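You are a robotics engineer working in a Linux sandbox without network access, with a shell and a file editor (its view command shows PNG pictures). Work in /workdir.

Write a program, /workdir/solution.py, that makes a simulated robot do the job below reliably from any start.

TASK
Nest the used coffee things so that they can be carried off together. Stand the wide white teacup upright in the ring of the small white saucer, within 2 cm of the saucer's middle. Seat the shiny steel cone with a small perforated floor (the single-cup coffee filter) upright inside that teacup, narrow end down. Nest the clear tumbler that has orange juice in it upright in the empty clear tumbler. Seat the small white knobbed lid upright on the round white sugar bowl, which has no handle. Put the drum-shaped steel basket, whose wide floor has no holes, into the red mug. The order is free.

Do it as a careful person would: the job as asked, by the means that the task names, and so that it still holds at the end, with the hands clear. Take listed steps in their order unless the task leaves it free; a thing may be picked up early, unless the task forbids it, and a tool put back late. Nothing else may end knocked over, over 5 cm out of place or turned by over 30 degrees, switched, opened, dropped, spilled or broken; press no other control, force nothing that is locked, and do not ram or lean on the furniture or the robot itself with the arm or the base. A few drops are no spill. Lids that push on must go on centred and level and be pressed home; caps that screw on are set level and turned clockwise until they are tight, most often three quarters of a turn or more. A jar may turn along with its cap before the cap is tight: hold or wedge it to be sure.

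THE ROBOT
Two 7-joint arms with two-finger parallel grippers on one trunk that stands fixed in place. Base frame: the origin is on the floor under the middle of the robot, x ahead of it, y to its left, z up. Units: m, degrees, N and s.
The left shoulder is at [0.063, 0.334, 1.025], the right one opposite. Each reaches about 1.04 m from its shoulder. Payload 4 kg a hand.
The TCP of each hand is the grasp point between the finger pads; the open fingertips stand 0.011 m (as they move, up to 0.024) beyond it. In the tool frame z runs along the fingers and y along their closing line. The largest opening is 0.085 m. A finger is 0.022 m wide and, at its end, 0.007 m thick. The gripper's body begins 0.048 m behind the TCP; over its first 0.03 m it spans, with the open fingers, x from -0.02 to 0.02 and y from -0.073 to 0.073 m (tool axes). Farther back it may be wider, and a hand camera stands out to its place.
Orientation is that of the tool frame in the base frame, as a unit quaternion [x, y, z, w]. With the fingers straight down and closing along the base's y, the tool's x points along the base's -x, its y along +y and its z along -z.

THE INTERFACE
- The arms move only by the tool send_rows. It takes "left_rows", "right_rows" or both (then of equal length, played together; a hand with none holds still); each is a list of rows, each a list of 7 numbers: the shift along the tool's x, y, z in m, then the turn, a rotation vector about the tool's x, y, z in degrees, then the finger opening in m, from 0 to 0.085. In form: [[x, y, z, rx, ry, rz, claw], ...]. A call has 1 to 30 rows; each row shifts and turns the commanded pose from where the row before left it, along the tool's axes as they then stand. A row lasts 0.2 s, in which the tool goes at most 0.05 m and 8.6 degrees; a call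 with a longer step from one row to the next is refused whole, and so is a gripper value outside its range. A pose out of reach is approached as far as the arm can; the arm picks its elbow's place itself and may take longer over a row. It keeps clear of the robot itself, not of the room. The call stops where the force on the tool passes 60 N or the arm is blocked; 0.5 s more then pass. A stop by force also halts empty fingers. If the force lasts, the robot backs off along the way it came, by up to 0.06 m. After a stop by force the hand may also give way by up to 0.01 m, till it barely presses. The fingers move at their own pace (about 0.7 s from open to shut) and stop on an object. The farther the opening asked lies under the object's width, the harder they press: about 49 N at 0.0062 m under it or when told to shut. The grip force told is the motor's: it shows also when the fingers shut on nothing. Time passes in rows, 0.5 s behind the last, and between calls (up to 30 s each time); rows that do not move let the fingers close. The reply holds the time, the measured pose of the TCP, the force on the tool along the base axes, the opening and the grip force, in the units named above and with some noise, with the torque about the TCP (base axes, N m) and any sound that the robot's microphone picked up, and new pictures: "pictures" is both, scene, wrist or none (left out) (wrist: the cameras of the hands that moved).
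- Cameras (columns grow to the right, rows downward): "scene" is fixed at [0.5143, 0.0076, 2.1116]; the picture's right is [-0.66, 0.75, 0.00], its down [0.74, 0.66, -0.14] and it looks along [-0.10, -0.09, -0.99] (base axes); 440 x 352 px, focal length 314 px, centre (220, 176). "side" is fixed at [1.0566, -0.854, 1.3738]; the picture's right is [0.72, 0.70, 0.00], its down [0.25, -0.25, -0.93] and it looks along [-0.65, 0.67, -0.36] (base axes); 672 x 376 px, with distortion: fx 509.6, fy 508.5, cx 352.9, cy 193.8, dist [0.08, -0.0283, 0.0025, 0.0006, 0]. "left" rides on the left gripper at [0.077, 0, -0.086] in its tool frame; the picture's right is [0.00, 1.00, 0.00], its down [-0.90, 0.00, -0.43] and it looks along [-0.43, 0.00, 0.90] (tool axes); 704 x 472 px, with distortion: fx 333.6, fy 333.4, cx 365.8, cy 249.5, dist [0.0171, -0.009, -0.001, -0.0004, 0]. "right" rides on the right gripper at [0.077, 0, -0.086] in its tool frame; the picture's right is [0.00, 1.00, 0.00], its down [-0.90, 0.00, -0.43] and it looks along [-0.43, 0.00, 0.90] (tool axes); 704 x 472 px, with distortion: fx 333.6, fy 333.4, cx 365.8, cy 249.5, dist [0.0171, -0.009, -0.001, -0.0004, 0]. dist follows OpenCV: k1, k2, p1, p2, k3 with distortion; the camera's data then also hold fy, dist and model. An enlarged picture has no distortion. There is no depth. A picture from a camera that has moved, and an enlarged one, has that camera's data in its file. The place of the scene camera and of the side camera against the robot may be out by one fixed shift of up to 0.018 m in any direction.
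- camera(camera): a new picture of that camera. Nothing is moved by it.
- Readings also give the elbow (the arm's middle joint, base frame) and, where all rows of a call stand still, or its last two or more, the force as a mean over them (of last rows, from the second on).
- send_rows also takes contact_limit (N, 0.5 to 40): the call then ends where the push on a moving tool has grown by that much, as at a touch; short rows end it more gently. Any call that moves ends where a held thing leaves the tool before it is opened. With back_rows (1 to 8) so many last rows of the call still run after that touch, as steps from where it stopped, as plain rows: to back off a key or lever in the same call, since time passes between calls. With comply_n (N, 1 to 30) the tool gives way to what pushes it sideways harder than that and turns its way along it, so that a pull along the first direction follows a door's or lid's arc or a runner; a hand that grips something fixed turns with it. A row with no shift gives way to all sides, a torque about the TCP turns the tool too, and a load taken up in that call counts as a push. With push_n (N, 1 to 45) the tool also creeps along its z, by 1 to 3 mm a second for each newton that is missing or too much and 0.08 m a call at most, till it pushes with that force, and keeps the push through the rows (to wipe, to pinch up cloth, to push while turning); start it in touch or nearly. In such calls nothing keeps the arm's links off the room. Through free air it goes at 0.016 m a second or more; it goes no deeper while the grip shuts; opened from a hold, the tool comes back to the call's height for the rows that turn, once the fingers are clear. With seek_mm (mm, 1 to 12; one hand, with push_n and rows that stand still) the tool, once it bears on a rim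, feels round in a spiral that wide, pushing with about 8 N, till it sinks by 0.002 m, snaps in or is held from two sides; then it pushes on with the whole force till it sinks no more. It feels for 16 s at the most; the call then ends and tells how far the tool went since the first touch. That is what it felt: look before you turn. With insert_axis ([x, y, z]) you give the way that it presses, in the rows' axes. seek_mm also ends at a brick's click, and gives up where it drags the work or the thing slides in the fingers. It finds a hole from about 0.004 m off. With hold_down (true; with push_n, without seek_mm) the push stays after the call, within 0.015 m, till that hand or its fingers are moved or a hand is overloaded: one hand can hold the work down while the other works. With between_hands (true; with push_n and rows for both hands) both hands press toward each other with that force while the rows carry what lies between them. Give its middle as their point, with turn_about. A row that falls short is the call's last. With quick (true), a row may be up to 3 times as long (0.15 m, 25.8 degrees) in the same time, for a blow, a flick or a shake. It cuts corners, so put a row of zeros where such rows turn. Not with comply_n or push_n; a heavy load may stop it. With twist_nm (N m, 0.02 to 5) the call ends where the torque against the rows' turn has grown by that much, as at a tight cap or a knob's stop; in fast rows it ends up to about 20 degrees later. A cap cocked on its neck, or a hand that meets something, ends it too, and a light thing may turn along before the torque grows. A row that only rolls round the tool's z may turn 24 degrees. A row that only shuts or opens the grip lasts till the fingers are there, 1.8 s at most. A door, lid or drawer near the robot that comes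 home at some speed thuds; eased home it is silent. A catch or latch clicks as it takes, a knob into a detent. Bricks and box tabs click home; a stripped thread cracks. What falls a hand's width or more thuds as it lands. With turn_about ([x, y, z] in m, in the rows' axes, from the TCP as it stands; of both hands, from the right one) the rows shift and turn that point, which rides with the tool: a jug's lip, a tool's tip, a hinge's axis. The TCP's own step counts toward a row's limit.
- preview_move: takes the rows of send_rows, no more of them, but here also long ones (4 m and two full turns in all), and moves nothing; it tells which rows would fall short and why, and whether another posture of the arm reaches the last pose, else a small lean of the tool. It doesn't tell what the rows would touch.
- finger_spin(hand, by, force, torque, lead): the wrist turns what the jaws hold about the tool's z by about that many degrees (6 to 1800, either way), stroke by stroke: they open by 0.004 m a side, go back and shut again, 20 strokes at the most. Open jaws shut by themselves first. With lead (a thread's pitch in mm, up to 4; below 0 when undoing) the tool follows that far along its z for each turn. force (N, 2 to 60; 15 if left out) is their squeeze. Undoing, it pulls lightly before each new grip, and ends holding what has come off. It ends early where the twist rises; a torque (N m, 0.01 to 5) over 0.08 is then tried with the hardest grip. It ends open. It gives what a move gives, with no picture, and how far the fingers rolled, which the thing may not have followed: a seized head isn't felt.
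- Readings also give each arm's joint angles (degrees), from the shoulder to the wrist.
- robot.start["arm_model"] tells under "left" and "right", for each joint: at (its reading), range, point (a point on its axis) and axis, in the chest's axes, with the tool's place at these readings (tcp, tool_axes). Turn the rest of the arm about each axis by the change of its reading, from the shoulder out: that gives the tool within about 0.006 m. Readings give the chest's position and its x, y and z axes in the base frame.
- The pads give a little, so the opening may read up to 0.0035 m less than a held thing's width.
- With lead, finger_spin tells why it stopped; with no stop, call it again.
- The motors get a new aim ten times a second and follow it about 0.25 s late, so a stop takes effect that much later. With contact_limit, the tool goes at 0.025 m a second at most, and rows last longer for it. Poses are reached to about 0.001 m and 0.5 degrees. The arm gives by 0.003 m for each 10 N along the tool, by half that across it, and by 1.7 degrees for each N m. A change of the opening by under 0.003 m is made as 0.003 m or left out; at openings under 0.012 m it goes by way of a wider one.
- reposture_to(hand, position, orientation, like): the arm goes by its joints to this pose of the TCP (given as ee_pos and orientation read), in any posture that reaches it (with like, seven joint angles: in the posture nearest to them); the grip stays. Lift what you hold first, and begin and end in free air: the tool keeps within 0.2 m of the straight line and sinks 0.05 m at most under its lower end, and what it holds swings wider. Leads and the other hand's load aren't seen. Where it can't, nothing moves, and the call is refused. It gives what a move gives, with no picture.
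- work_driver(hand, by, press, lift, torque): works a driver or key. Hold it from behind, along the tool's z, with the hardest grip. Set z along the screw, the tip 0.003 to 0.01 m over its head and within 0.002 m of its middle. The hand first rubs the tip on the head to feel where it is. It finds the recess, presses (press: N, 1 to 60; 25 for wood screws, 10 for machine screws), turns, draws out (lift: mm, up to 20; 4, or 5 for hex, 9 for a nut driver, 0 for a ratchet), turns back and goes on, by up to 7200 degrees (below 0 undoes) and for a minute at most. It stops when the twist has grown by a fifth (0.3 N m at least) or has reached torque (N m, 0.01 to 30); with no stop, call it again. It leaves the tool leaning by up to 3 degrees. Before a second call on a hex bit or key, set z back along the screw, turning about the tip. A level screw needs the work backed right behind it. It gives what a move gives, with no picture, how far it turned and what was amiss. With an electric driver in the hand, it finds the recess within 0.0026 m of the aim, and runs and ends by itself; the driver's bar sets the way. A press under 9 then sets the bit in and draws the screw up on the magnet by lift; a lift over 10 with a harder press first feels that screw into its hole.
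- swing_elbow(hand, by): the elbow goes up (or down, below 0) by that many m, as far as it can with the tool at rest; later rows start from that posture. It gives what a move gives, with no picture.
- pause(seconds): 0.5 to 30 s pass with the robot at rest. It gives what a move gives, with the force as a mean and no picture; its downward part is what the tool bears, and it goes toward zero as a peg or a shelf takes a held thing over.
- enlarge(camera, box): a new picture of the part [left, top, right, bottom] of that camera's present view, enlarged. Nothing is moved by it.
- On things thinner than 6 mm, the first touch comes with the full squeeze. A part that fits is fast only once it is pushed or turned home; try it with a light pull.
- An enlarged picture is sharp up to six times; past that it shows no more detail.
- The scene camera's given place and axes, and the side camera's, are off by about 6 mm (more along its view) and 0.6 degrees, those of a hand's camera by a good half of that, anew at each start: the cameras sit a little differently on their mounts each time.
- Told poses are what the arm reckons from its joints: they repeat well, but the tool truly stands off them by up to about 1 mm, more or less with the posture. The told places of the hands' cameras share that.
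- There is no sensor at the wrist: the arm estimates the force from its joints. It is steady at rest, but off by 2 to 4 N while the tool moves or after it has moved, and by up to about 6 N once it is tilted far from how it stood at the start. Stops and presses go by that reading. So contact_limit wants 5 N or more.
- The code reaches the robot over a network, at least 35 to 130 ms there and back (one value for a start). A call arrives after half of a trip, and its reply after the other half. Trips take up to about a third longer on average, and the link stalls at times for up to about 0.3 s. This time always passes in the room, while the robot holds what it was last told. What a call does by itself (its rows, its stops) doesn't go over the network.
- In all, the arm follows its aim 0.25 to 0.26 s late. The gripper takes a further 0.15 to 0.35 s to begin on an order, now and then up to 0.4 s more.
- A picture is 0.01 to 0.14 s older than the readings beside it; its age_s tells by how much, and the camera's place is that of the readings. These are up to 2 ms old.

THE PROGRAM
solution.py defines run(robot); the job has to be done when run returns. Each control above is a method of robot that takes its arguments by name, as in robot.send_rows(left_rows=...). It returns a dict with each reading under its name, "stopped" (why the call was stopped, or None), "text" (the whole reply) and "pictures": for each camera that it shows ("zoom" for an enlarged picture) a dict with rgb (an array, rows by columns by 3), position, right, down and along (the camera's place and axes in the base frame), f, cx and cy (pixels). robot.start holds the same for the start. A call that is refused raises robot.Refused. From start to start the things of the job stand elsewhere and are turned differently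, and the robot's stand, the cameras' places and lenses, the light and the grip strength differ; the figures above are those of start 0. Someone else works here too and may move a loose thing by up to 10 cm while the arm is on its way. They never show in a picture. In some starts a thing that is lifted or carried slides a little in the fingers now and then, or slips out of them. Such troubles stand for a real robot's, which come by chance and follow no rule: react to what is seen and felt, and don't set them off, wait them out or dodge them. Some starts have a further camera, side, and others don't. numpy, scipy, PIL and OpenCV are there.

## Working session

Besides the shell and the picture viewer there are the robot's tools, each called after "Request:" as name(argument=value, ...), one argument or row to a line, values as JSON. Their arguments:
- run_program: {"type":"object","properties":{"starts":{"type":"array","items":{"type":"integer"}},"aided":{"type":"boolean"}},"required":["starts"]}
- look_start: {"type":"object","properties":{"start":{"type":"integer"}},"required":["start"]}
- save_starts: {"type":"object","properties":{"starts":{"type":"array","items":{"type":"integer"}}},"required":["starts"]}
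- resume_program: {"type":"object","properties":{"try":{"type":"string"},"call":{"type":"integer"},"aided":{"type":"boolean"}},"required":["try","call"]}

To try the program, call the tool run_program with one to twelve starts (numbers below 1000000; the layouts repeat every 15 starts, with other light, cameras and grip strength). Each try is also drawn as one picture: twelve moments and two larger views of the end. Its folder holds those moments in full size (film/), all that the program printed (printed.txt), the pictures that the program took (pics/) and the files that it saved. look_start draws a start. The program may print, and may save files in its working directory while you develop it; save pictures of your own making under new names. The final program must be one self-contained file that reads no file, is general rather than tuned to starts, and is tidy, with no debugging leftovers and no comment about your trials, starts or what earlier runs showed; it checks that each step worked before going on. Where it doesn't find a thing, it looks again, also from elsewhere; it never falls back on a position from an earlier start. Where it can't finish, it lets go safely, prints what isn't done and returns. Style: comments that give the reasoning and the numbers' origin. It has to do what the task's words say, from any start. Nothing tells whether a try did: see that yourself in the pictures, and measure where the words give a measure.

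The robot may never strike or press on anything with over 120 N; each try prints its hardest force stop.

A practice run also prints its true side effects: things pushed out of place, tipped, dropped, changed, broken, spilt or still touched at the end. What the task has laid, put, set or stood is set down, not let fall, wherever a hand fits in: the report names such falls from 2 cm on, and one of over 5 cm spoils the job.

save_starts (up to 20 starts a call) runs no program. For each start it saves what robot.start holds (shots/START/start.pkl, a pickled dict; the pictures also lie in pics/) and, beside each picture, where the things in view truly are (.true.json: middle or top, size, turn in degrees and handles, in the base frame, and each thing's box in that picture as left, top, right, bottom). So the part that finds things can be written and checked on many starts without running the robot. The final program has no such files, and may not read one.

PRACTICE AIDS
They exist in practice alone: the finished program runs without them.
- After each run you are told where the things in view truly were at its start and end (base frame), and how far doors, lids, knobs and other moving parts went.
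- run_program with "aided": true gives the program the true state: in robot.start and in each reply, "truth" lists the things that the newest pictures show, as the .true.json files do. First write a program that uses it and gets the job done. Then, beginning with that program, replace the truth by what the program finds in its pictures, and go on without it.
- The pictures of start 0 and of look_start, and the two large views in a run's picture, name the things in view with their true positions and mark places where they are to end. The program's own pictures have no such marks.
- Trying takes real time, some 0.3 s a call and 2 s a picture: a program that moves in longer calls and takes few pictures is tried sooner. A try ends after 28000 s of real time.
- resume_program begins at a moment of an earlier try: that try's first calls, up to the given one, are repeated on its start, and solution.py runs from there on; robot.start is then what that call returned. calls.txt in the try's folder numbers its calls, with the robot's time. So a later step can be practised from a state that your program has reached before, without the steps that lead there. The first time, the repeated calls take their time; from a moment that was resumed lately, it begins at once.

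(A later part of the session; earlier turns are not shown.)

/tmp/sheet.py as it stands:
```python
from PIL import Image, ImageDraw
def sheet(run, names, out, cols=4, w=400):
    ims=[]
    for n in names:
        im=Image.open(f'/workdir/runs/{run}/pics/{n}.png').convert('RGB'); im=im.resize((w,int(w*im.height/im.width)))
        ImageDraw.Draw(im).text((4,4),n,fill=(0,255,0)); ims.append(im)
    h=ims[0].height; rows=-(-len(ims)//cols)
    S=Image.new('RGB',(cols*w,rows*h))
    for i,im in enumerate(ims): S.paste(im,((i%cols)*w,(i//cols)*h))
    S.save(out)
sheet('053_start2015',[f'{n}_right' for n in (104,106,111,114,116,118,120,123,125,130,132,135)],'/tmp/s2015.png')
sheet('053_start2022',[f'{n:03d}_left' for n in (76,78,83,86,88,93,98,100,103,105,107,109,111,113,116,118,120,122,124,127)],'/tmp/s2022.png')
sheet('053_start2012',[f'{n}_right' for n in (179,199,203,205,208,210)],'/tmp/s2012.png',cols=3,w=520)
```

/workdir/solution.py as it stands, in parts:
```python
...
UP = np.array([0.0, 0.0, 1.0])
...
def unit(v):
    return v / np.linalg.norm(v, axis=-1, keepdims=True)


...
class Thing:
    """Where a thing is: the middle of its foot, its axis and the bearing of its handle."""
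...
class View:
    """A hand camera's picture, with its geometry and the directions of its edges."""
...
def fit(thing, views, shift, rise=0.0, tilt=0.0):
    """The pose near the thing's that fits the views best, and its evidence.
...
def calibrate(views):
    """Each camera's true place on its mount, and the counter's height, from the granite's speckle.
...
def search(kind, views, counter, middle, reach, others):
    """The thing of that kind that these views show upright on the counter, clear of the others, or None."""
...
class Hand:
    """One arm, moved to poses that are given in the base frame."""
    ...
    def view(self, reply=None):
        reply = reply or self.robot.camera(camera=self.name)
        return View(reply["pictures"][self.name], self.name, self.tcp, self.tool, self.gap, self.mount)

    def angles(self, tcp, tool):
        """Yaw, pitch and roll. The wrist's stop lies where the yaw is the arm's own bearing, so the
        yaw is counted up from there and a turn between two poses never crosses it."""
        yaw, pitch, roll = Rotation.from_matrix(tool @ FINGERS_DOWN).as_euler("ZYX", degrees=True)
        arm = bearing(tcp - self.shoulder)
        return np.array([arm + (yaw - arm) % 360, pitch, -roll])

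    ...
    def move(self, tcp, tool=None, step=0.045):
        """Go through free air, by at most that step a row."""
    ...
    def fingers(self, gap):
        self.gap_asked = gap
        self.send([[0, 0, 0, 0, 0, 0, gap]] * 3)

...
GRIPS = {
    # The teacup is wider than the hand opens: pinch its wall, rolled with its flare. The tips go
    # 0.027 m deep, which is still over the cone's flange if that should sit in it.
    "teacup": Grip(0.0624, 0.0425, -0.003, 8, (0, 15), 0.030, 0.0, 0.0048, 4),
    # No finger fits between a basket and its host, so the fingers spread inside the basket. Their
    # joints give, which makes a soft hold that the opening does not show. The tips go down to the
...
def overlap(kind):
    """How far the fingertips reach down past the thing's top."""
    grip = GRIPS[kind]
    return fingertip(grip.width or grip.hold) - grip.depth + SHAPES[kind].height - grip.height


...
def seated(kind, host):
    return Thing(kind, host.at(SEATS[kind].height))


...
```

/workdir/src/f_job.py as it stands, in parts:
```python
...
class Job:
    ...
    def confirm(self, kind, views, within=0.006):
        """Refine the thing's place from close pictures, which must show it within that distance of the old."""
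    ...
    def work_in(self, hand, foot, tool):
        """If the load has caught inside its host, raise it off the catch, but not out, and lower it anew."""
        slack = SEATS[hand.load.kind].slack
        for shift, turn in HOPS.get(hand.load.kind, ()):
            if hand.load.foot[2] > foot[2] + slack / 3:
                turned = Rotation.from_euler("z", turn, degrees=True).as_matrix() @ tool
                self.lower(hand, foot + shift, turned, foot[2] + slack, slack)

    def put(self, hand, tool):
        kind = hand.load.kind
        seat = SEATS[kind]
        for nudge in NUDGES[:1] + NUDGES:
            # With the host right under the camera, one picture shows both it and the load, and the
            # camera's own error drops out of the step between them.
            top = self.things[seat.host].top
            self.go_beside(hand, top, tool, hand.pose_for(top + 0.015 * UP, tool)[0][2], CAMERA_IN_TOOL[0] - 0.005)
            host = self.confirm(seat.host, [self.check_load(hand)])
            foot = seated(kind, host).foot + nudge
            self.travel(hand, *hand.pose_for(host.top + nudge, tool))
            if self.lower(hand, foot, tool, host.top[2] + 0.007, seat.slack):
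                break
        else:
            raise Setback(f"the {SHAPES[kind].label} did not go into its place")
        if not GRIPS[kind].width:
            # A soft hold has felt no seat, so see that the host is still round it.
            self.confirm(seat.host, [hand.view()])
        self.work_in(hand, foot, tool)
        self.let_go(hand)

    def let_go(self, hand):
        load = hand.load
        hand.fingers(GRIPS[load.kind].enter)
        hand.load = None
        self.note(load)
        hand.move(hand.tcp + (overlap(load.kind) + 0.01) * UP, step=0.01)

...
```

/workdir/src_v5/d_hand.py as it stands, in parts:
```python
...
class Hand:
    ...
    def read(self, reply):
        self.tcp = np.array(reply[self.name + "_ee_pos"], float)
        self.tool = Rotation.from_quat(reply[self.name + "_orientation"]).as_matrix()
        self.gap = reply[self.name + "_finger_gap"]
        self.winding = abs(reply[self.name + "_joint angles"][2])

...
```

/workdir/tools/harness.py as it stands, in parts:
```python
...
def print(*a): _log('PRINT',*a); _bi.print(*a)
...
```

View /tmp/s2015.png

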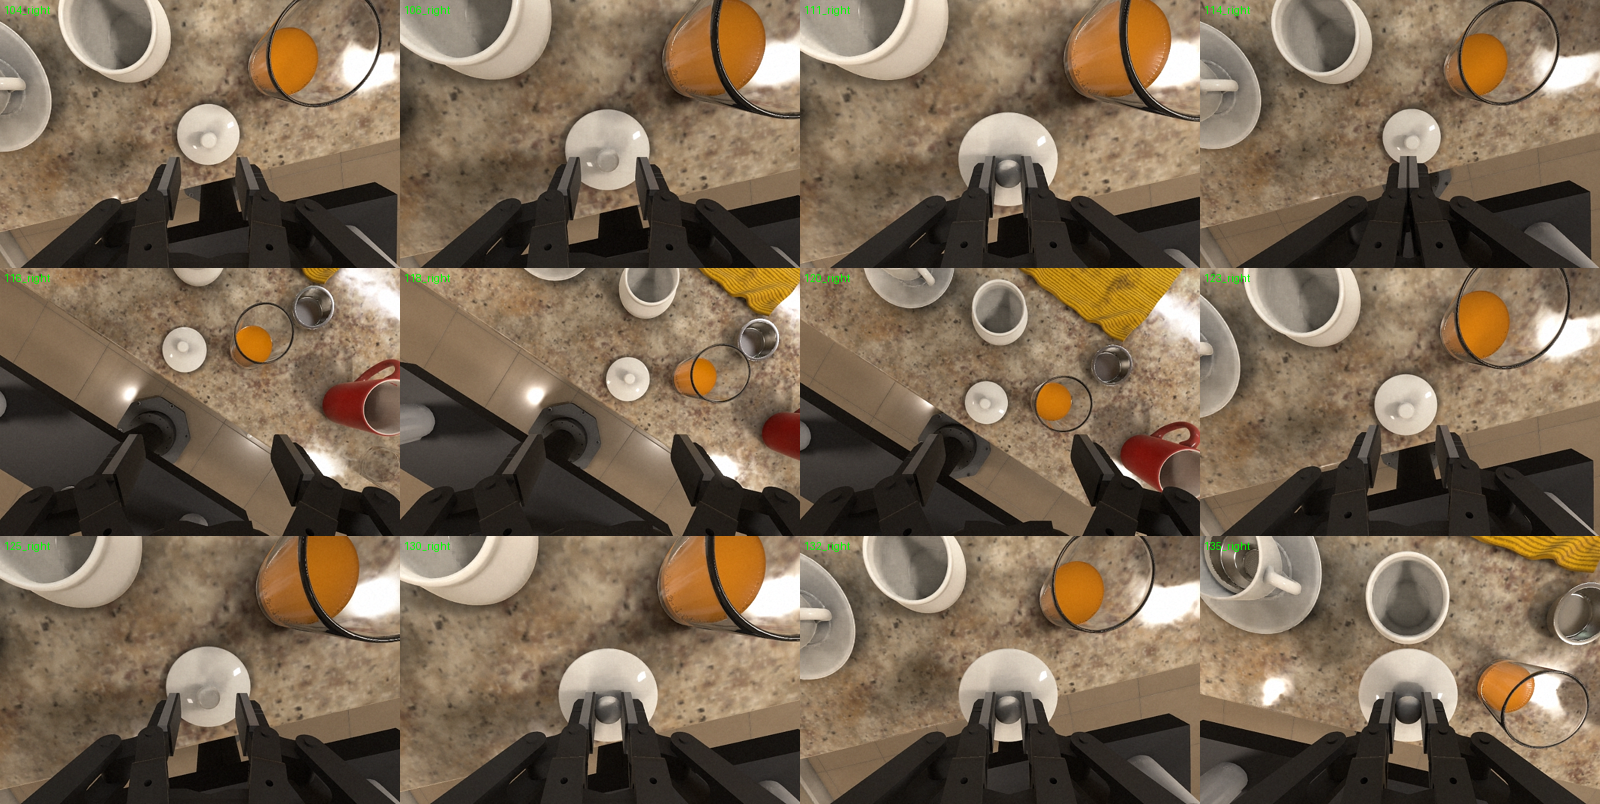

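View /tmp/s2022.png

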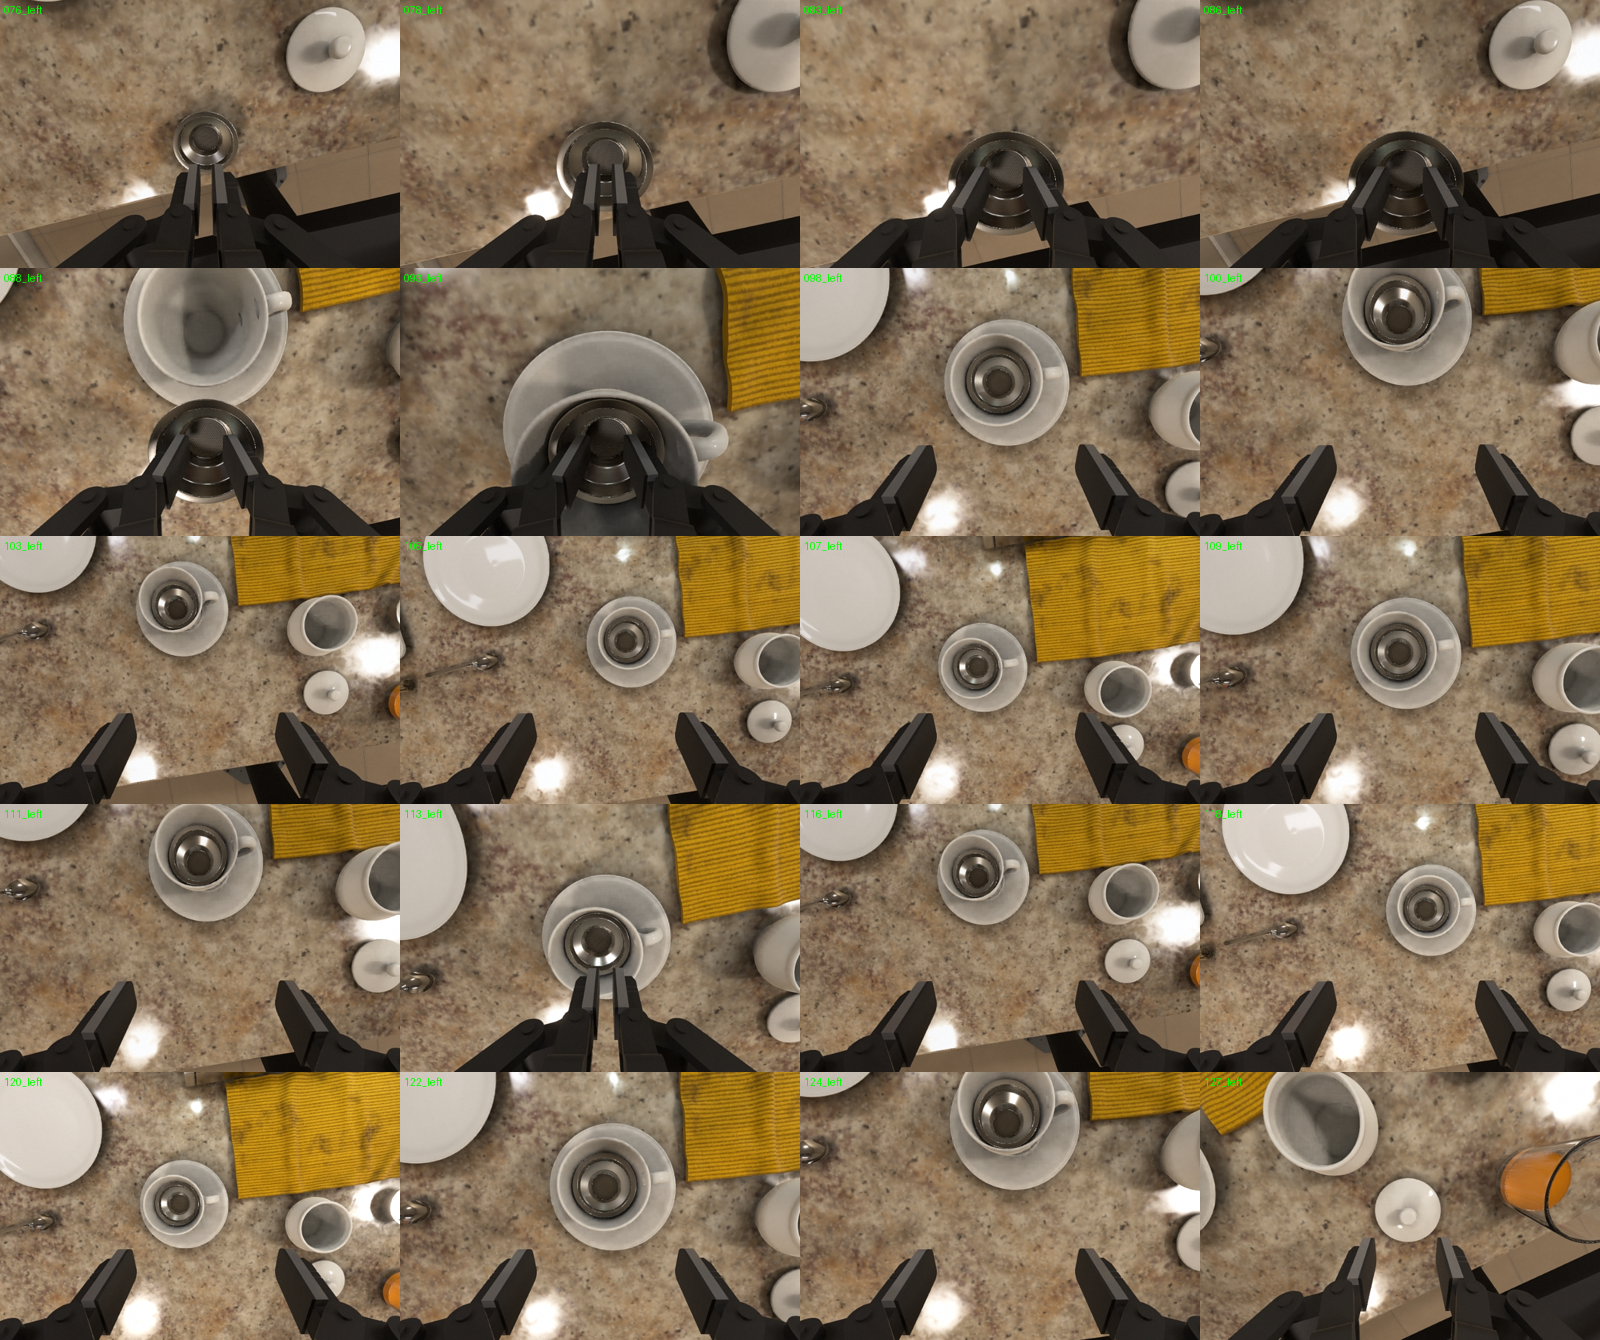

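View /tmp/s2012.png

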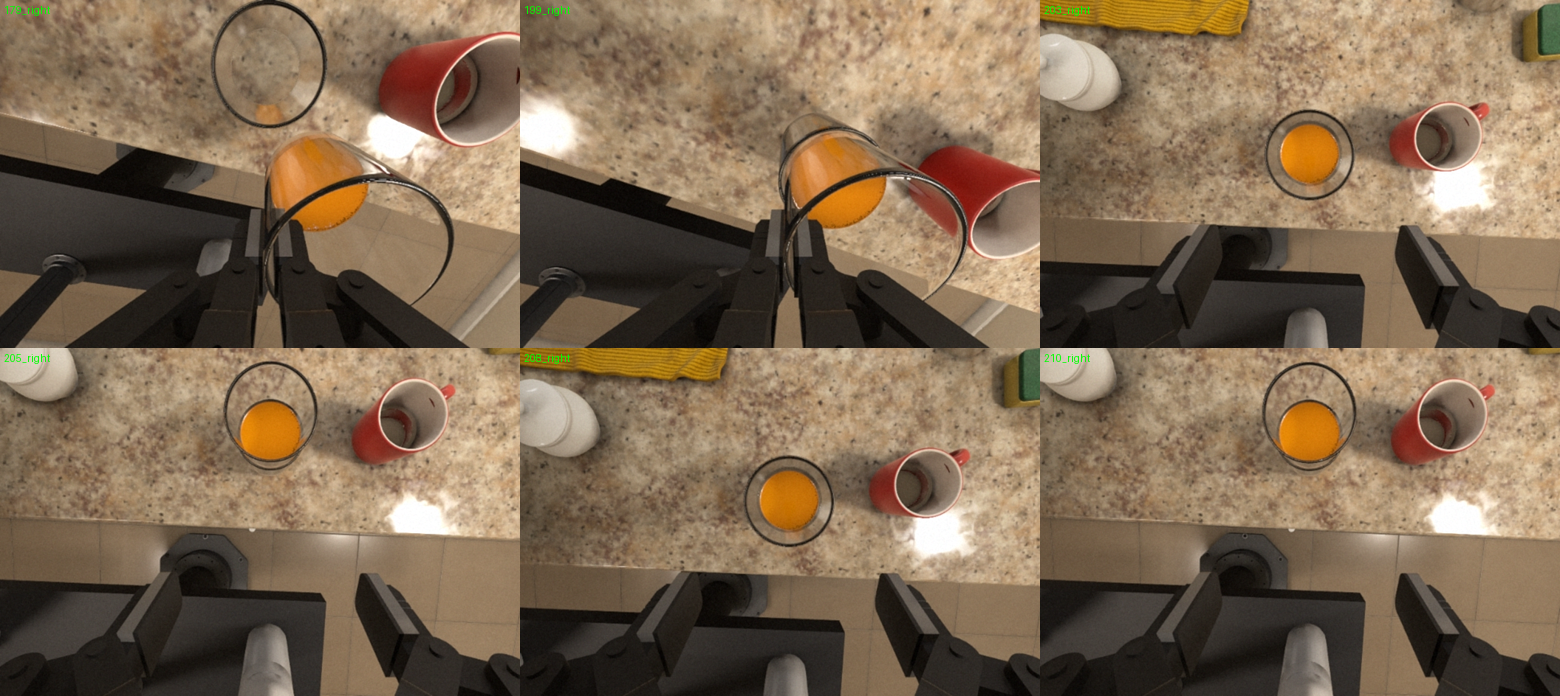

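```bash
cd /workdir && ls tools src && cat > /tmp/replay.py <<'E'
import sys, json, glob, os
import numpy as np
from PIL import Image
sys.path.insert(0,'/workdir')
import solution as S
def load(run,name,gap=0.085,mount=np.zeros(6)):
    j=json.load(open(f'/workdir/runs/{run}/pics/{name}.json')); j['rgb']=np.array(Image.open(f'/workdir/runs/{run}/pics/{name}.png').convert('RGB'))
    cam=np.column_stack([j['right'],j['down'],j['along']])
    c_in_t=np.column_stack([[0,1,0],S.unit(np.array([-0.9,0,-0.43])),S.unit(np.array([-0.43,0,0.9]))])
    tool=cam@c_in_t.T; tcp=np.array(j['position'])-tool@S.CAMERA_IN_TOOL
    return S.View(j,name.split('_')[1],tcp,tool,gap,mount)
def calib(run):
    names=[os.path.basename(p)[:-4] for p in sorted(glob.glob(f'/workdir/runs/{run}/pics/*_left.png')+glob.glob(f'/workdir/runs/{run}/pics/*_right.png'))][:16]
    return S.calibrate([load(run,n) for n in names])
if __name__=='__main__':
    np.set_printoptions(precision=4,suppress=True)
    run='053_start2022'; mounts,counter=calib(run); print(mounts,counter)
    L=lambda n,g=0.085: load(run,f'{n:03d}_left',g,mounts['left'])
    cup=S.Thing('teacup',[0.738,0.222,counter+0.006])
    for ns,g in (((71,73),.085),((88,),.037),((93,),.037),((98,100),.085),((109,111),.085),((122,124),.085)):
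        t,s=S.fit(cup,[L(n,g) for n in ns],0.003); print('cup',ns,t.foot,round(s,3))
    t,s=S.fit(S.fit(cup,[L(88,.037)],0.003)[0],[L(93,.037)],0.003); print('cup after 88, 93',t.foot,s)
    vs=[L(n) for n in (103,105,107)]
    found=S.search('teacup',vs,counter,cup.foot[:2],(0.15,0.15),[]); print('search',found and found.foot)
    for ns in ((98,100),(109,111),(122,124)):
        t,s=S.fit(S.seated('cone',cup),[L(n) for n in ns],0.003,0.003,5); print('cone',ns,t.foot,round(t.tilt,1),round(s,3))
E
python3 /tmp/replay.py
```

```text
src:
a_geometry.py
b_vision.py
c_search.py
d_hand.py
e_plan.py
f_job.py

tools:
base.py
bead.py
build.sh
cyc.sh
data.py
ends.py
essum.py
evalfit.py
evalhand.py
evalsearch.py
ex1.py
ex2.py
ex3.py
ex4.py
ex5.py
ex6.py
ex7.py
exp_cone.py
exp_drum.py
exp_drum2.py
exp_hop.py
exp_ledge.py
exp_lid.py
exp_outer.py
exp_pinch.py
exp_pitch.py
exp_push.py
exp_state.py
exp_twist.py
final_v4.py
harness.py
inhand.py
lg.sh
load.py
mkexp.sh
mont.py
mot.py
prof.py
ringmap.py
survey9.py
vis.py
{'left': array([ 0.0016, -0.0003,  0.0069, -0.0012,  0.0013,  0.004 ]), 'right': array([ 0.003 , -0.0012, -0.004 ,  0.0039,  0.0014, -0.0044])} 0.9095201354546085
cup (71, 73) [0.7385 0.2244 0.9155] 0.854
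cup (88,) [0.7383 0.2244 0.9155] 0.663
cup (93,) [0.738  0.2246 0.9155] 0.641
cup (98, 100) [0.7384 0.2301 0.9155] 0.515
cup (109, 111) [0.7404 0.2319 0.9155] 0.896
cup (122, 124) [0.7405 0.232  0.9155] 0.882
cup after 88, 93 [0.738  0.2246 0.9155] 0.6411786
search [0.741  0.2319 0.9095]
cone (98, 100) [0.7416 0.2323 0.9231] 3.0 0.719
cone (109, 111) [0.7416 0.2322 0.9224] 3.6 0.728
cone (122, 124) [0.7416 0.232  0.9235] 2.0 0.721
```

```bash
cd /workdir && cat tools/exp_state.py; cat tools/mkexp.sh; cat tools/build.sh; sed -n 70,92p runs/053_start2022/calls.txt | cut -c1-200; python3 - <<'E'
import sys; sys.path.insert(0,'/tmp')
exec(open('/tmp/sheet.py').read().split("sheet('053")[0])
sheet('053_start2022',[f'{n:03d}_left' for n in (71,219,221,223,225,231,233,236,244,246,263,265)],'/tmp/s2022b.png')
E
```

```text
def state():
    G=sorted([t for t in _S['raw'] if t['name']=='tumbler'],key=lambda t:t['centre'][2]); c=[np.array(t['centre']) for t in G]
    return f"up z{c[1][2]*1000-1030:.0f} t{G[1]['tilt']} d{_r((c[1]-c[0])[:2],0)} yaw {G[1]['yaw']-G[0]['yaw']} low {_r(c[0],0)} t{G[0]['tilt']}",c
def _run0(robot):
    job=Job(robot); hand=job.hands[1]; job.counter=COUNTER
    for h in job.hands: h.mount=np.array(MOUNTS[h.name])
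    robot.camera(camera='scene'); s,c=state(); print(s); hand.gap_asked=0.0
    hand.load=Thing('juice',c[1]-0.046*UP); foot=hand.load.foot-0.006*UP; tool0=hand.tool
    for yaw in (0,4,8,12,16,20,-4,-8,-12):
        tool=Rotation.from_euler('z',yaw,degrees=True).as_matrix()@tool0; out=''
        for off in ((0,0),(0.6,0),(-0.6,0),(0,0.6),(0,-0.6)):
            f=foot+np.r_[off,0]/1000
            hand.move(*hand.pose_for(f+0.0095*UP,tool)); hand.feel(*hand.pose_for(f+0.0015*UP,tool),step=0.002)
            out+=f" {(hand.load.foot[2]-foot[2])*1000:.0f}"
        _log('TRIAL',yaw,out,state()[0]); print(yaw,out,state()[0])
#!/bin/sh
# usage: mkexp.sh tail.py run
cd /workdir; tools/build.sh dev; cat $1 >> solution.py
python -c "
import pickle;D=pickle.load(open('runs/$2/dev.pkl','rb'));print('MOUNTS=',{k:v.tolist() for k,v in D['mounts'].items()},';COUNTER=',float(D['counter']))" >> solution.py
#!/bin/sh
cd /workdir; cat src/*.py > solution.py
[ "$1" = dev ] && cat tools/harness.py >> solution.py
python -c "import ast;ast.parse(open('/workdir/solution.py').read())" && wc -l solution.py
70 144.9 s send_rows
71 145.0 s camera
72 147.0 s send_rows
73 147.9 s send_rows
74 151.7 s send_rows
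75 151.8 s camera
76 153.7 s send_rows
77 154.9 s send_rows
78 155.8 s send_rows
79 157.4 s send_rows
80 157.4 s camera
81 158.6 s send_rows
82 158.7 s camera
83 159.9 s send_rows
84 160.0 s camera
85 161.4 s send_rows
86 161.6 s camera
87 162.8 s send_rows
88 162.8 s camera
89 164.7 s send_rows
90 164.7 s camera
91 165.9 s send_rows
92 166.0 s camera
```

View /tmp/s2022b.png

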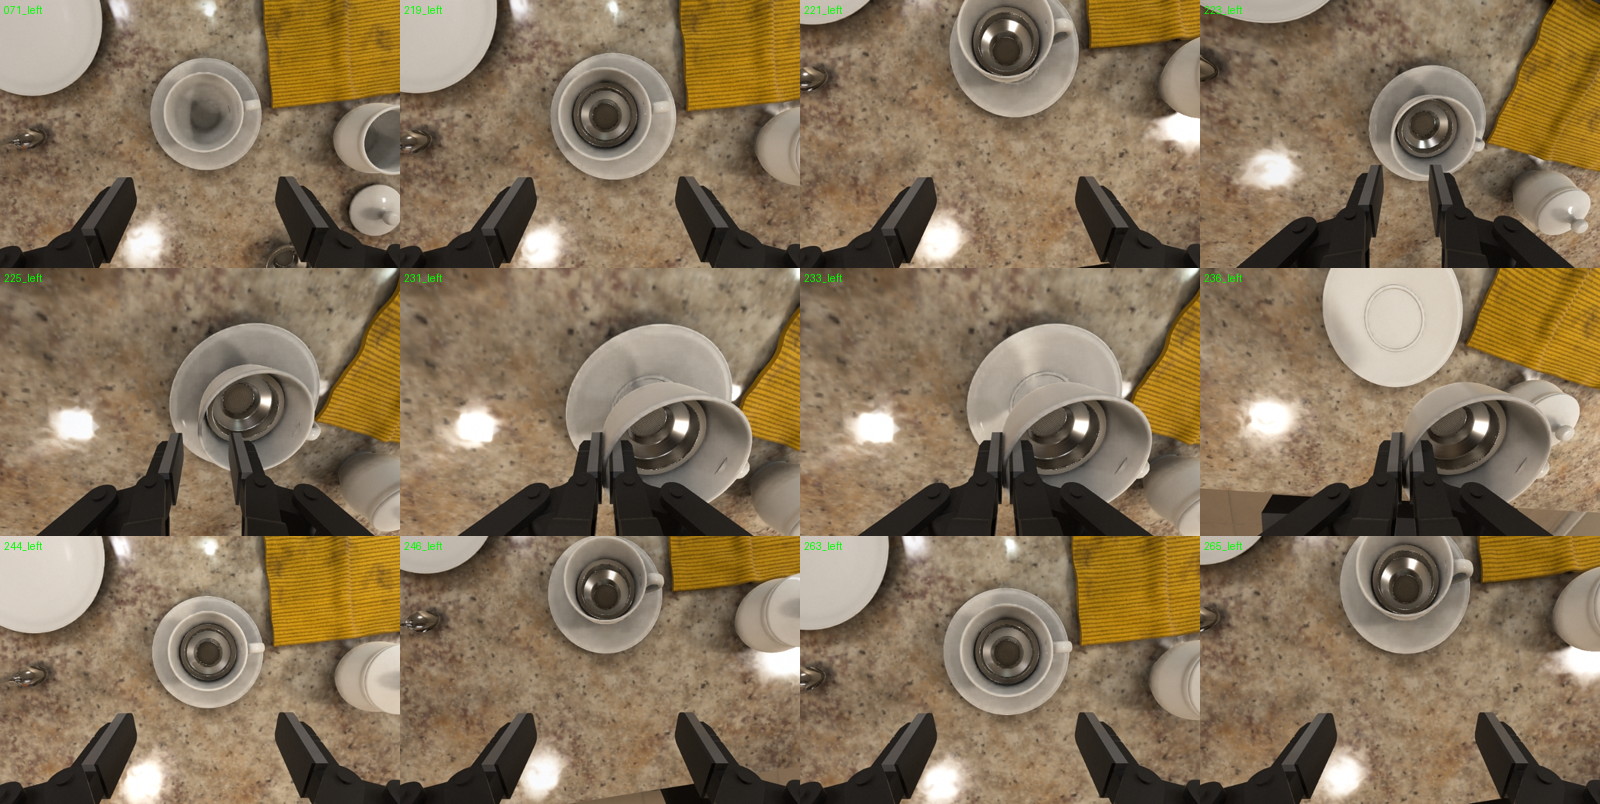

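```bash
cd /workdir && cp solution.py tools/final_v5.py && cat > /tmp/probe.py <<'E'

def _show(tag, reply):
    out = tag + f" gap {reply['left_finger_gap']:.4f} F {np.round(reply['left_contact_force'],1)} tcp {np.round(reply['left_ee_pos'],4)}"
    for t in reply.get('truth', []):
        if t['name'] in ('teacup top', 'single filter basket', 'saucer'):
            out += f" | {t['name'][:10]} {t.get('centre') or t.get('top')} tilt {t.get('tilt')}"
    print(out)

def run(robot):
    hand = Hand(robot, 'left'); hand.gap_asked = 0.037
    _show('held', robot.camera(camera='left'))
    hand.fingers(0.008)
    _show('released', robot.camera(camera='left'))
    hand.move(hand.tcp + (overlap('cone') + 0.01) * UP, step=0.01)
    _show('lifted', robot.camera(camera='left'))
    hand.move(hand.tcp + 0.04 * UP, step=0.03)
    _show('risen', robot.camera(camera='left'))
E
cat tools/final_v5.py /tmp/probe.py > solution.py
```

```text
(no output)
```

Request:
resume_program(
  try="053_start2022",
  call=75,
  aided=true,
)

```text
start 2022: the program crashed; ended at 152 s after 1 calls; force stops 0; side effects: single basket is still touched; teacup is still touched; picture: runs/054_start2022/film.png
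truly, at the start (base frame, m): teacup middle [0.613, 0.372, 0.941], turned -90.0 degrees; saucer middle [0.737, 0.223, 0.92], turned -91.0 degrees; single filter basket middle [0.502, 0.141, 0.923], turned 131.0 degrees; teacup top [0.613, 0.384, 0.917], turned -90.0 degrees; sugar bowl lid middle [0.559, 0.0, 0.928], turned -111.0 degrees; sugar bowl middle [0.672, 0.018, 0.942], turned -179.0 degrees; tumbler middle [0.52, -0.138, 0.956], turned -127.0 degrees; tumbler middle [0.655, -0.394, 0.956], turned 166.0 degrees; blind filter basket middle [0.673, -0.151, 0.922], turned -80.0 degrees; mug middle [0.494, -0.415, 0.957], turned -173.0 degrees
truly, at the end (base frame, m): teacup middle [0.739, 0.212, 0.947], turned -90.0 degrees; saucer middle [0.737, 0.223, 0.92], turned -91.0 degrees; single filter basket middle [0.739, 0.224, 0.94], turned 132.0 degrees; teacup top [0.739, 0.224, 0.923], turned -90.0 degrees; sugar bowl lid middle [0.559, 0.0, 0.928], turned -111.0 degrees; sugar bowl middle [0.672, 0.018, 0.942], turned -179.0 degrees; tumbler middle [0.52, -0.138, 0.956], turned -127.0 degrees; tumbler middle [0.655, -0.394, 0.956], turned 166.0 degrees; blind filter basket middle [0.673, -0.151, 0.922], turned -80.0 degrees; mug middle [0.494, -0.415, 0.957], turned -173.0 degrees; side plate middle [0.9, 0.43, 0.92], turned -90.0 degrees; yellow microfibre cloth middle [0.823, -0.025, 0.915], its own corners [[0.732, 0.129, 0.916], [0.723, -0.164, 0.925], [0.917, -0.18, 0.914], [0.924, 0.123, 0.913]], 98% lying open; teaspoon middle [0.745, 0.52, 0.917], turned -87.0 degrees; drip tray middle [1.002, 0.0, 0.939], turned -90.0 degrees; spent coffee puck middle [1.065, 0.295, 0.944], turned -50.0 degrees; knock box middle [1.07, 0.298, 0.967], turned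 -75.0 degrees
truly, parts that move: power button slides from 0 (shut) to 2 (open) mm: -0 at the start, -0 to -0 on the way, -0 at the end; hot water button slides from 0 (shut) to 2 (open) mm: -0 at the start, -0 to -0 on the way, -0 at the end; grind size dial turns from 0 (shut) to 120 (open) degrees: 60 at the start, 60 to 60 on the way, 60 at the end; steam knob turns from 0 (shut) to 90 (open) degrees: 0 at the start, 0 to 0 on the way, 0 at the end; kitchen scale tare button slides from 0 (shut) to 2 (open) mm: -0 at the start, -0 to -0 on the way, -0 at the end; top drawer slides from 0 (shut) to 475 (open) mm: 0 at the start, 0 to 0 on the way, 0 at the end; second drawer slides from 0 (shut) to 475 (open) mm: 0 at the start, 0 to 0 on the way, 0 at the end; grind button slides from 0 (shut) to 2 (open) mm: -0 at the start, -0 to -0 on the way, -0 at the end
Traceback (most recent call last):
  File "solution.py", line 1059, in run
    _show('held', robot.camera(camera='left'))
    ~~~~~^^^^^^^^^^^^^^^^^^^^^^^^^^^^^^^^^^^^^
  File "solution.py", line 1051, in _show
    out = tag + f" gap {reply['left_finger_gap']:.4f} F {np.round(reply['left_contact_force'],1)} tcp {np.round(reply['left_ee_pos'],4)}"
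                        ~~~~~^^^^^^^^^^^^^^^^^^^
KeyError: 'left_finger_gap'
```

```bash
cd /workdir && cat > /tmp/probe.py <<'E'

def _show(tag, hand):
    reply = hand.robot.camera(camera='left')
    out = tag + f" gap {hand.gap:.4f} tcp {np.round(hand.tcp,4)} pitch {hand.angles(hand.tcp, hand.tool).round(0)}"
    for t in reply.get('truth', []):
        if t['name'] in ('teacup', 'single filter basket'):
            out += f" | {t['name'][:6]} {t.get('centre')} tilt {t.get('tilt')}"
    print(out)

def run(robot):
    robot.start = robot.pause(seconds=0.5); print(robot.start['left_contact_force'])
    hand = Hand(robot, 'left'); hand.gap_asked = 0.037
    _show('held', hand)
    hand.fingers(0.008)
    _show('released', hand)
    hand.move(hand.tcp + (overlap('cone') + 0.01) * UP, step=0.01)
    _show('lifted', hand)
    hand.move(hand.tcp + 0.04 * UP, step=0.03)
    _show('risen', hand)
E
cat tools/final_v5.py /tmp/probe.py > solution.py
```

```text
(no output)
```

Request:
resume_program(
  try="053_start2022",
  call=75,
  aided=true,
)

```text
start 2022: the program ran to its end; ended at 157 s after 8 calls; force stops 0; side effects: none; picture: runs/055_start2022/film.png
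truly, at the start (base frame, m): teacup middle [0.613, 0.372, 0.941], turned -90.0 degrees; saucer middle [0.737, 0.223, 0.92], turned -91.0 degrees; single filter basket middle [0.502, 0.141, 0.923], turned 131.0 degrees; teacup top [0.613, 0.384, 0.917], turned -90.0 degrees; sugar bowl lid middle [0.559, 0.0, 0.928], turned -111.0 degrees; sugar bowl middle [0.672, 0.018, 0.942], turned -179.0 degrees; tumbler middle [0.52, -0.138, 0.956], turned -127.0 degrees; tumbler middle [0.655, -0.394, 0.956], turned 166.0 degrees; blind filter basket middle [0.673, -0.151, 0.922], turned -80.0 degrees; mug middle [0.494, -0.415, 0.957], turned -173.0 degrees
truly, at the end (base frame, m): teacup middle [0.741, 0.22, 0.947], turned -91.0 degrees; saucer middle [0.737, 0.223, 0.92], turned -91.0 degrees; single filter basket middle [0.742, 0.231, 0.936], turned 130.0 degrees; teacup top [0.741, 0.232, 0.923], turned -91.0 degrees; sugar bowl lid middle [0.559, 0.0, 0.928], turned -111.0 degrees; sugar bowl middle [0.672, 0.018, 0.942], turned -179.0 degrees; tumbler middle [0.52, -0.138, 0.956], turned -127.0 degrees; tumbler middle [0.655, -0.394, 0.956], turned 166.0 degrees; blind filter basket middle [0.673, -0.151, 0.922], turned -80.0 degrees; mug middle [0.494, -0.415, 0.957], turned -173.0 degrees; side plate middle [0.9, 0.43, 0.92], turned -90.0 degrees; yellow microfibre cloth middle [0.823, -0.025, 0.915], its own corners [[0.732, 0.129, 0.916], [0.723, -0.164, 0.925], [0.917, -0.18, 0.914], [0.924, 0.123, 0.913]], 98% lying open; teaspoon middle [0.745, 0.52, 0.917], turned -87.0 degrees; grind button middle [0.995, 0.138, 1.185], slid to -0.0 (shut 0.0, open 0.002); portafilter middle [0.977, 0.018, 1.086], turned -105.0 degrees; power button middle [0.957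, 0.051, 1.202], slid to -0.0 (shut 0.0, open 0.002)
truly, parts that move: grind button slides from 0 (shut) to 2 (open) mm: -0 at the start, -0 to -0 on the way, -0 at the end; power button slides from 0 (shut) to 2 (open) mm: -0 at the start, -0 to -0 on the way, -0 at the end
[0.2, 0.9, 5.4]
held gap 0.0376 tcp [0.7371 0.2257 0.9637] pitch [165.  11.   0.] | teacup [0.739, 0.212, 0.947] tilt 0 | single [0.739, 0.224, 0.94] tilt 1 | teacup None tilt None
released gap 0.0087 tcp [0.7362 0.2255 0.9609] pitch [165.  11.  -0.] | teacup [0.741, 0.22, 0.947] tilt 0 | single [0.742, 0.231, 0.936] tilt 0 | teacup None tilt None
lifted gap 0.0084 tcp [0.7363 0.2254 0.9823] pitch [165.  11.   0.] | teacup [0.741, 0.22, 0.947] tilt 0 | single [0.742, 0.231, 0.936] tilt 0 | teacup None tilt None
risen gap 0.0084 tcp [0.7367 0.2256 1.0213] pitch [165.  11.  -0.] | teacup [0.741, 0.22, 0.947] tilt 0 | single [0.742, 0.231, 0.936] tilt 0 | teacup None tilt None
```

```bash
cd /workdir && cp tools/final_v5.py solution.py && cmp solution.py runs/053_start2023/solution.py && echo restored
```

```text
restored
```

```bash
cd /workdir && sed -i "s/^    hand.fingers(0.008)$/    hand.move(hand.tcp + 0.004 * UP); _show('eased', hand); print(robot.pause(seconds=0.5)['left_contact_force'])\n    hand.fingers(0.008)/" /tmp/probe.py && cat tools/final_v5.py /tmp/probe.py > solution.py && tail -12 solution.py
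```

```text
def run(robot):
    robot.start = robot.pause(seconds=0.5); print(robot.start['left_contact_force'])
    hand = Hand(robot, 'left'); hand.gap_asked = 0.037
    _show('held', hand)
    hand.move(hand.tcp + 0.004 * UP); _show('eased', hand); print(robot.pause(seconds=0.5)['left_contact_force'])
    hand.fingers(0.008)
    _show('released', hand)
    hand.move(hand.tcp + (overlap('cone') + 0.01) * UP, step=0.01)
    _show('lifted', hand)
    hand.move(hand.tcp + 0.04 * UP, step=0.03)
    _show('risen', hand)
```

Request:
resume_program(
  try="053_start2022",
  call=75,
  aided=true,
)

```text
start 2022: the program ran to its end; ended at 159 s after 11 calls; force stops 0; side effects: none; picture: runs/056_start2022/film.png
truly, at the start (base frame, m): teacup middle [0.613, 0.372, 0.941], turned -90.0 degrees; saucer middle [0.737, 0.223, 0.92], turned -91.0 degrees; single filter basket middle [0.502, 0.141, 0.923], turned 131.0 degrees; teacup top [0.613, 0.384, 0.917], turned -90.0 degrees; sugar bowl lid middle [0.559, 0.0, 0.928], turned -111.0 degrees; sugar bowl middle [0.672, 0.018, 0.942], turned -179.0 degrees; tumbler middle [0.52, -0.138, 0.956], turned -127.0 degrees; tumbler middle [0.655, -0.394, 0.956], turned 166.0 degrees; blind filter basket middle [0.673, -0.151, 0.922], turned -80.0 degrees; mug middle [0.494, -0.415, 0.957], turned -173.0 degrees
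truly, at the end (base frame, m): teacup middle [0.739, 0.212, 0.947], turned -90.0 degrees; saucer middle [0.737, 0.223, 0.92], turned -91.0 degrees; single filter basket middle [0.739, 0.224, 0.936], turned 131.0 degrees; teacup top [0.739, 0.224, 0.923], turned -90.0 degrees; sugar bowl lid middle [0.559, 0.0, 0.928], turned -111.0 degrees; sugar bowl middle [0.672, 0.018, 0.942], turned -179.0 degrees; tumbler middle [0.52, -0.138, 0.956], turned -127.0 degrees; tumbler middle [0.655, -0.394, 0.956], turned 166.0 degrees; blind filter basket middle [0.673, -0.151, 0.922], turned -80.0 degrees; mug middle [0.494, -0.415, 0.957], turned -173.0 degrees; side plate middle [0.9, 0.43, 0.92], turned -90.0 degrees; yellow microfibre cloth middle [0.823, -0.025, 0.915], its own corners [[0.732, 0.129, 0.916], [0.723, -0.164, 0.925], [0.917, -0.18, 0.914], [0.924, 0.123, 0.913]], 98% lying open; teaspoon middle [0.745, 0.52, 0.917], turned -87.0 degrees; grind button middle [0.995, 0.138, 1.185], slid to -0.0 (shut 0.0, open 0.002); portafilter middle [0.977, 0.018, 1.086], turned -105.0 degrees; power button middle [0.957, 0.051, 1.202], slid to -0.0 (shut 0.0, open 0.002)
truly, parts that move: grind button slides from 0 (shut) to 2 (open) mm: -0 at the start, -0 to -0 on the way, -0 at the end; power button slides from 0 (shut) to 2 (open) mm: -0 at the start, -0 to -0 on the way, -0 at the end
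[0.3, 0.9, 5.4]
held gap 0.0376 tcp [0.7371 0.2257 0.9637] pitch [165.  11.   0.] | teacup [0.739, 0.212, 0.947] tilt 0 | single [0.739, 0.224, 0.94] tilt 1 | teacup None tilt None
eased gap 0.0376 tcp [0.737  0.2258 0.9637] pitch [165.  11.   0.] | teacup [0.739, 0.212, 0.947] tilt 0 | single [0.739, 0.224, 0.94] tilt 1 | teacup None tilt None
[0.8, 1.2, 1.0]
released gap 0.0076 tcp [0.737  0.2258 0.9637] pitch [165.  11.   0.] | teacup [0.739, 0.212, 0.947] tilt 0 | single [0.739, 0.224, 0.936] tilt 0 | teacup None tilt None
lifted gap 0.0076 tcp [0.736  0.2259 0.9858] pitch [165.  11.   0.] | teacup [0.739, 0.212, 0.947] tilt 0 | single [0.739, 0.224, 0.936] tilt 0 | teacup None tilt None
risen gap 0.0076 tcp [0.7353 0.2259 1.0249] pitch [165.  11.   0.] | teacup [0.739, 0.212, 0.947] tilt 0 | single [0.739, 0.224, 0.936] tilt 0 | teacup None tilt None
```

```bash
cd /workdir && cp tools/final_v5.py solution.py && cmp solution.py runs/053_start2023/solution.py && echo restored
```

```text
restored
```

```bash
cd /workdir && python3 - <<'E'
p='src/f_job.py'; s=open(p).read()
old='''        if not GRIPS[kind].width:
            # A soft hold has felt no seat, so see that the host is still round it.
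            self.confirm(seat.host, [hand.view()])
        self.work_in(hand, foot, tool)
        self.let_go(hand)
'''
new='''        soft = not GRIPS[kind].width
        if soft:
            # A soft hold has felt no seat, so see that the host is still round it.
            self.confirm(seat.host, [hand.view()])
        self.work_in(hand, foot, tool)
        if soft and hand.load.foot[2] > foot[2] + 0.0015:
            # Where the hand stops short, its knuckles may bear on the host's rim and would drag it
            # along as they close. A touch bends the arm by about 0.003 m, so a little more frees them.
            hand.move(hand.tcp + 0.004 * UP)
        self.let_go(hand)
'''
assert s.count(old)==1
open(p,'w').write(s.replace(old,new))
E
tools/build.sh && diff solution.py tools/final_v5.py; grep -nE "truth|open\(|pickle|_log|harness" solution.py
```

```text
1053 solution.py
977,978c977
<         soft = not GRIPS[kind].width
<         if soft:
---
>         if not GRIPS[kind].width:
982,985d980
<         if soft and hand.load.foot[2] > foot[2] + 0.0015:
<             # Where the hand stops short, its knuckles may bear on the host's rim and would drag it
<             # along as they close. A touch bends the arm by about 0.003 m, so a little more frees them.
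<             hand.move(hand.tcp + 0.004 * UP)
```

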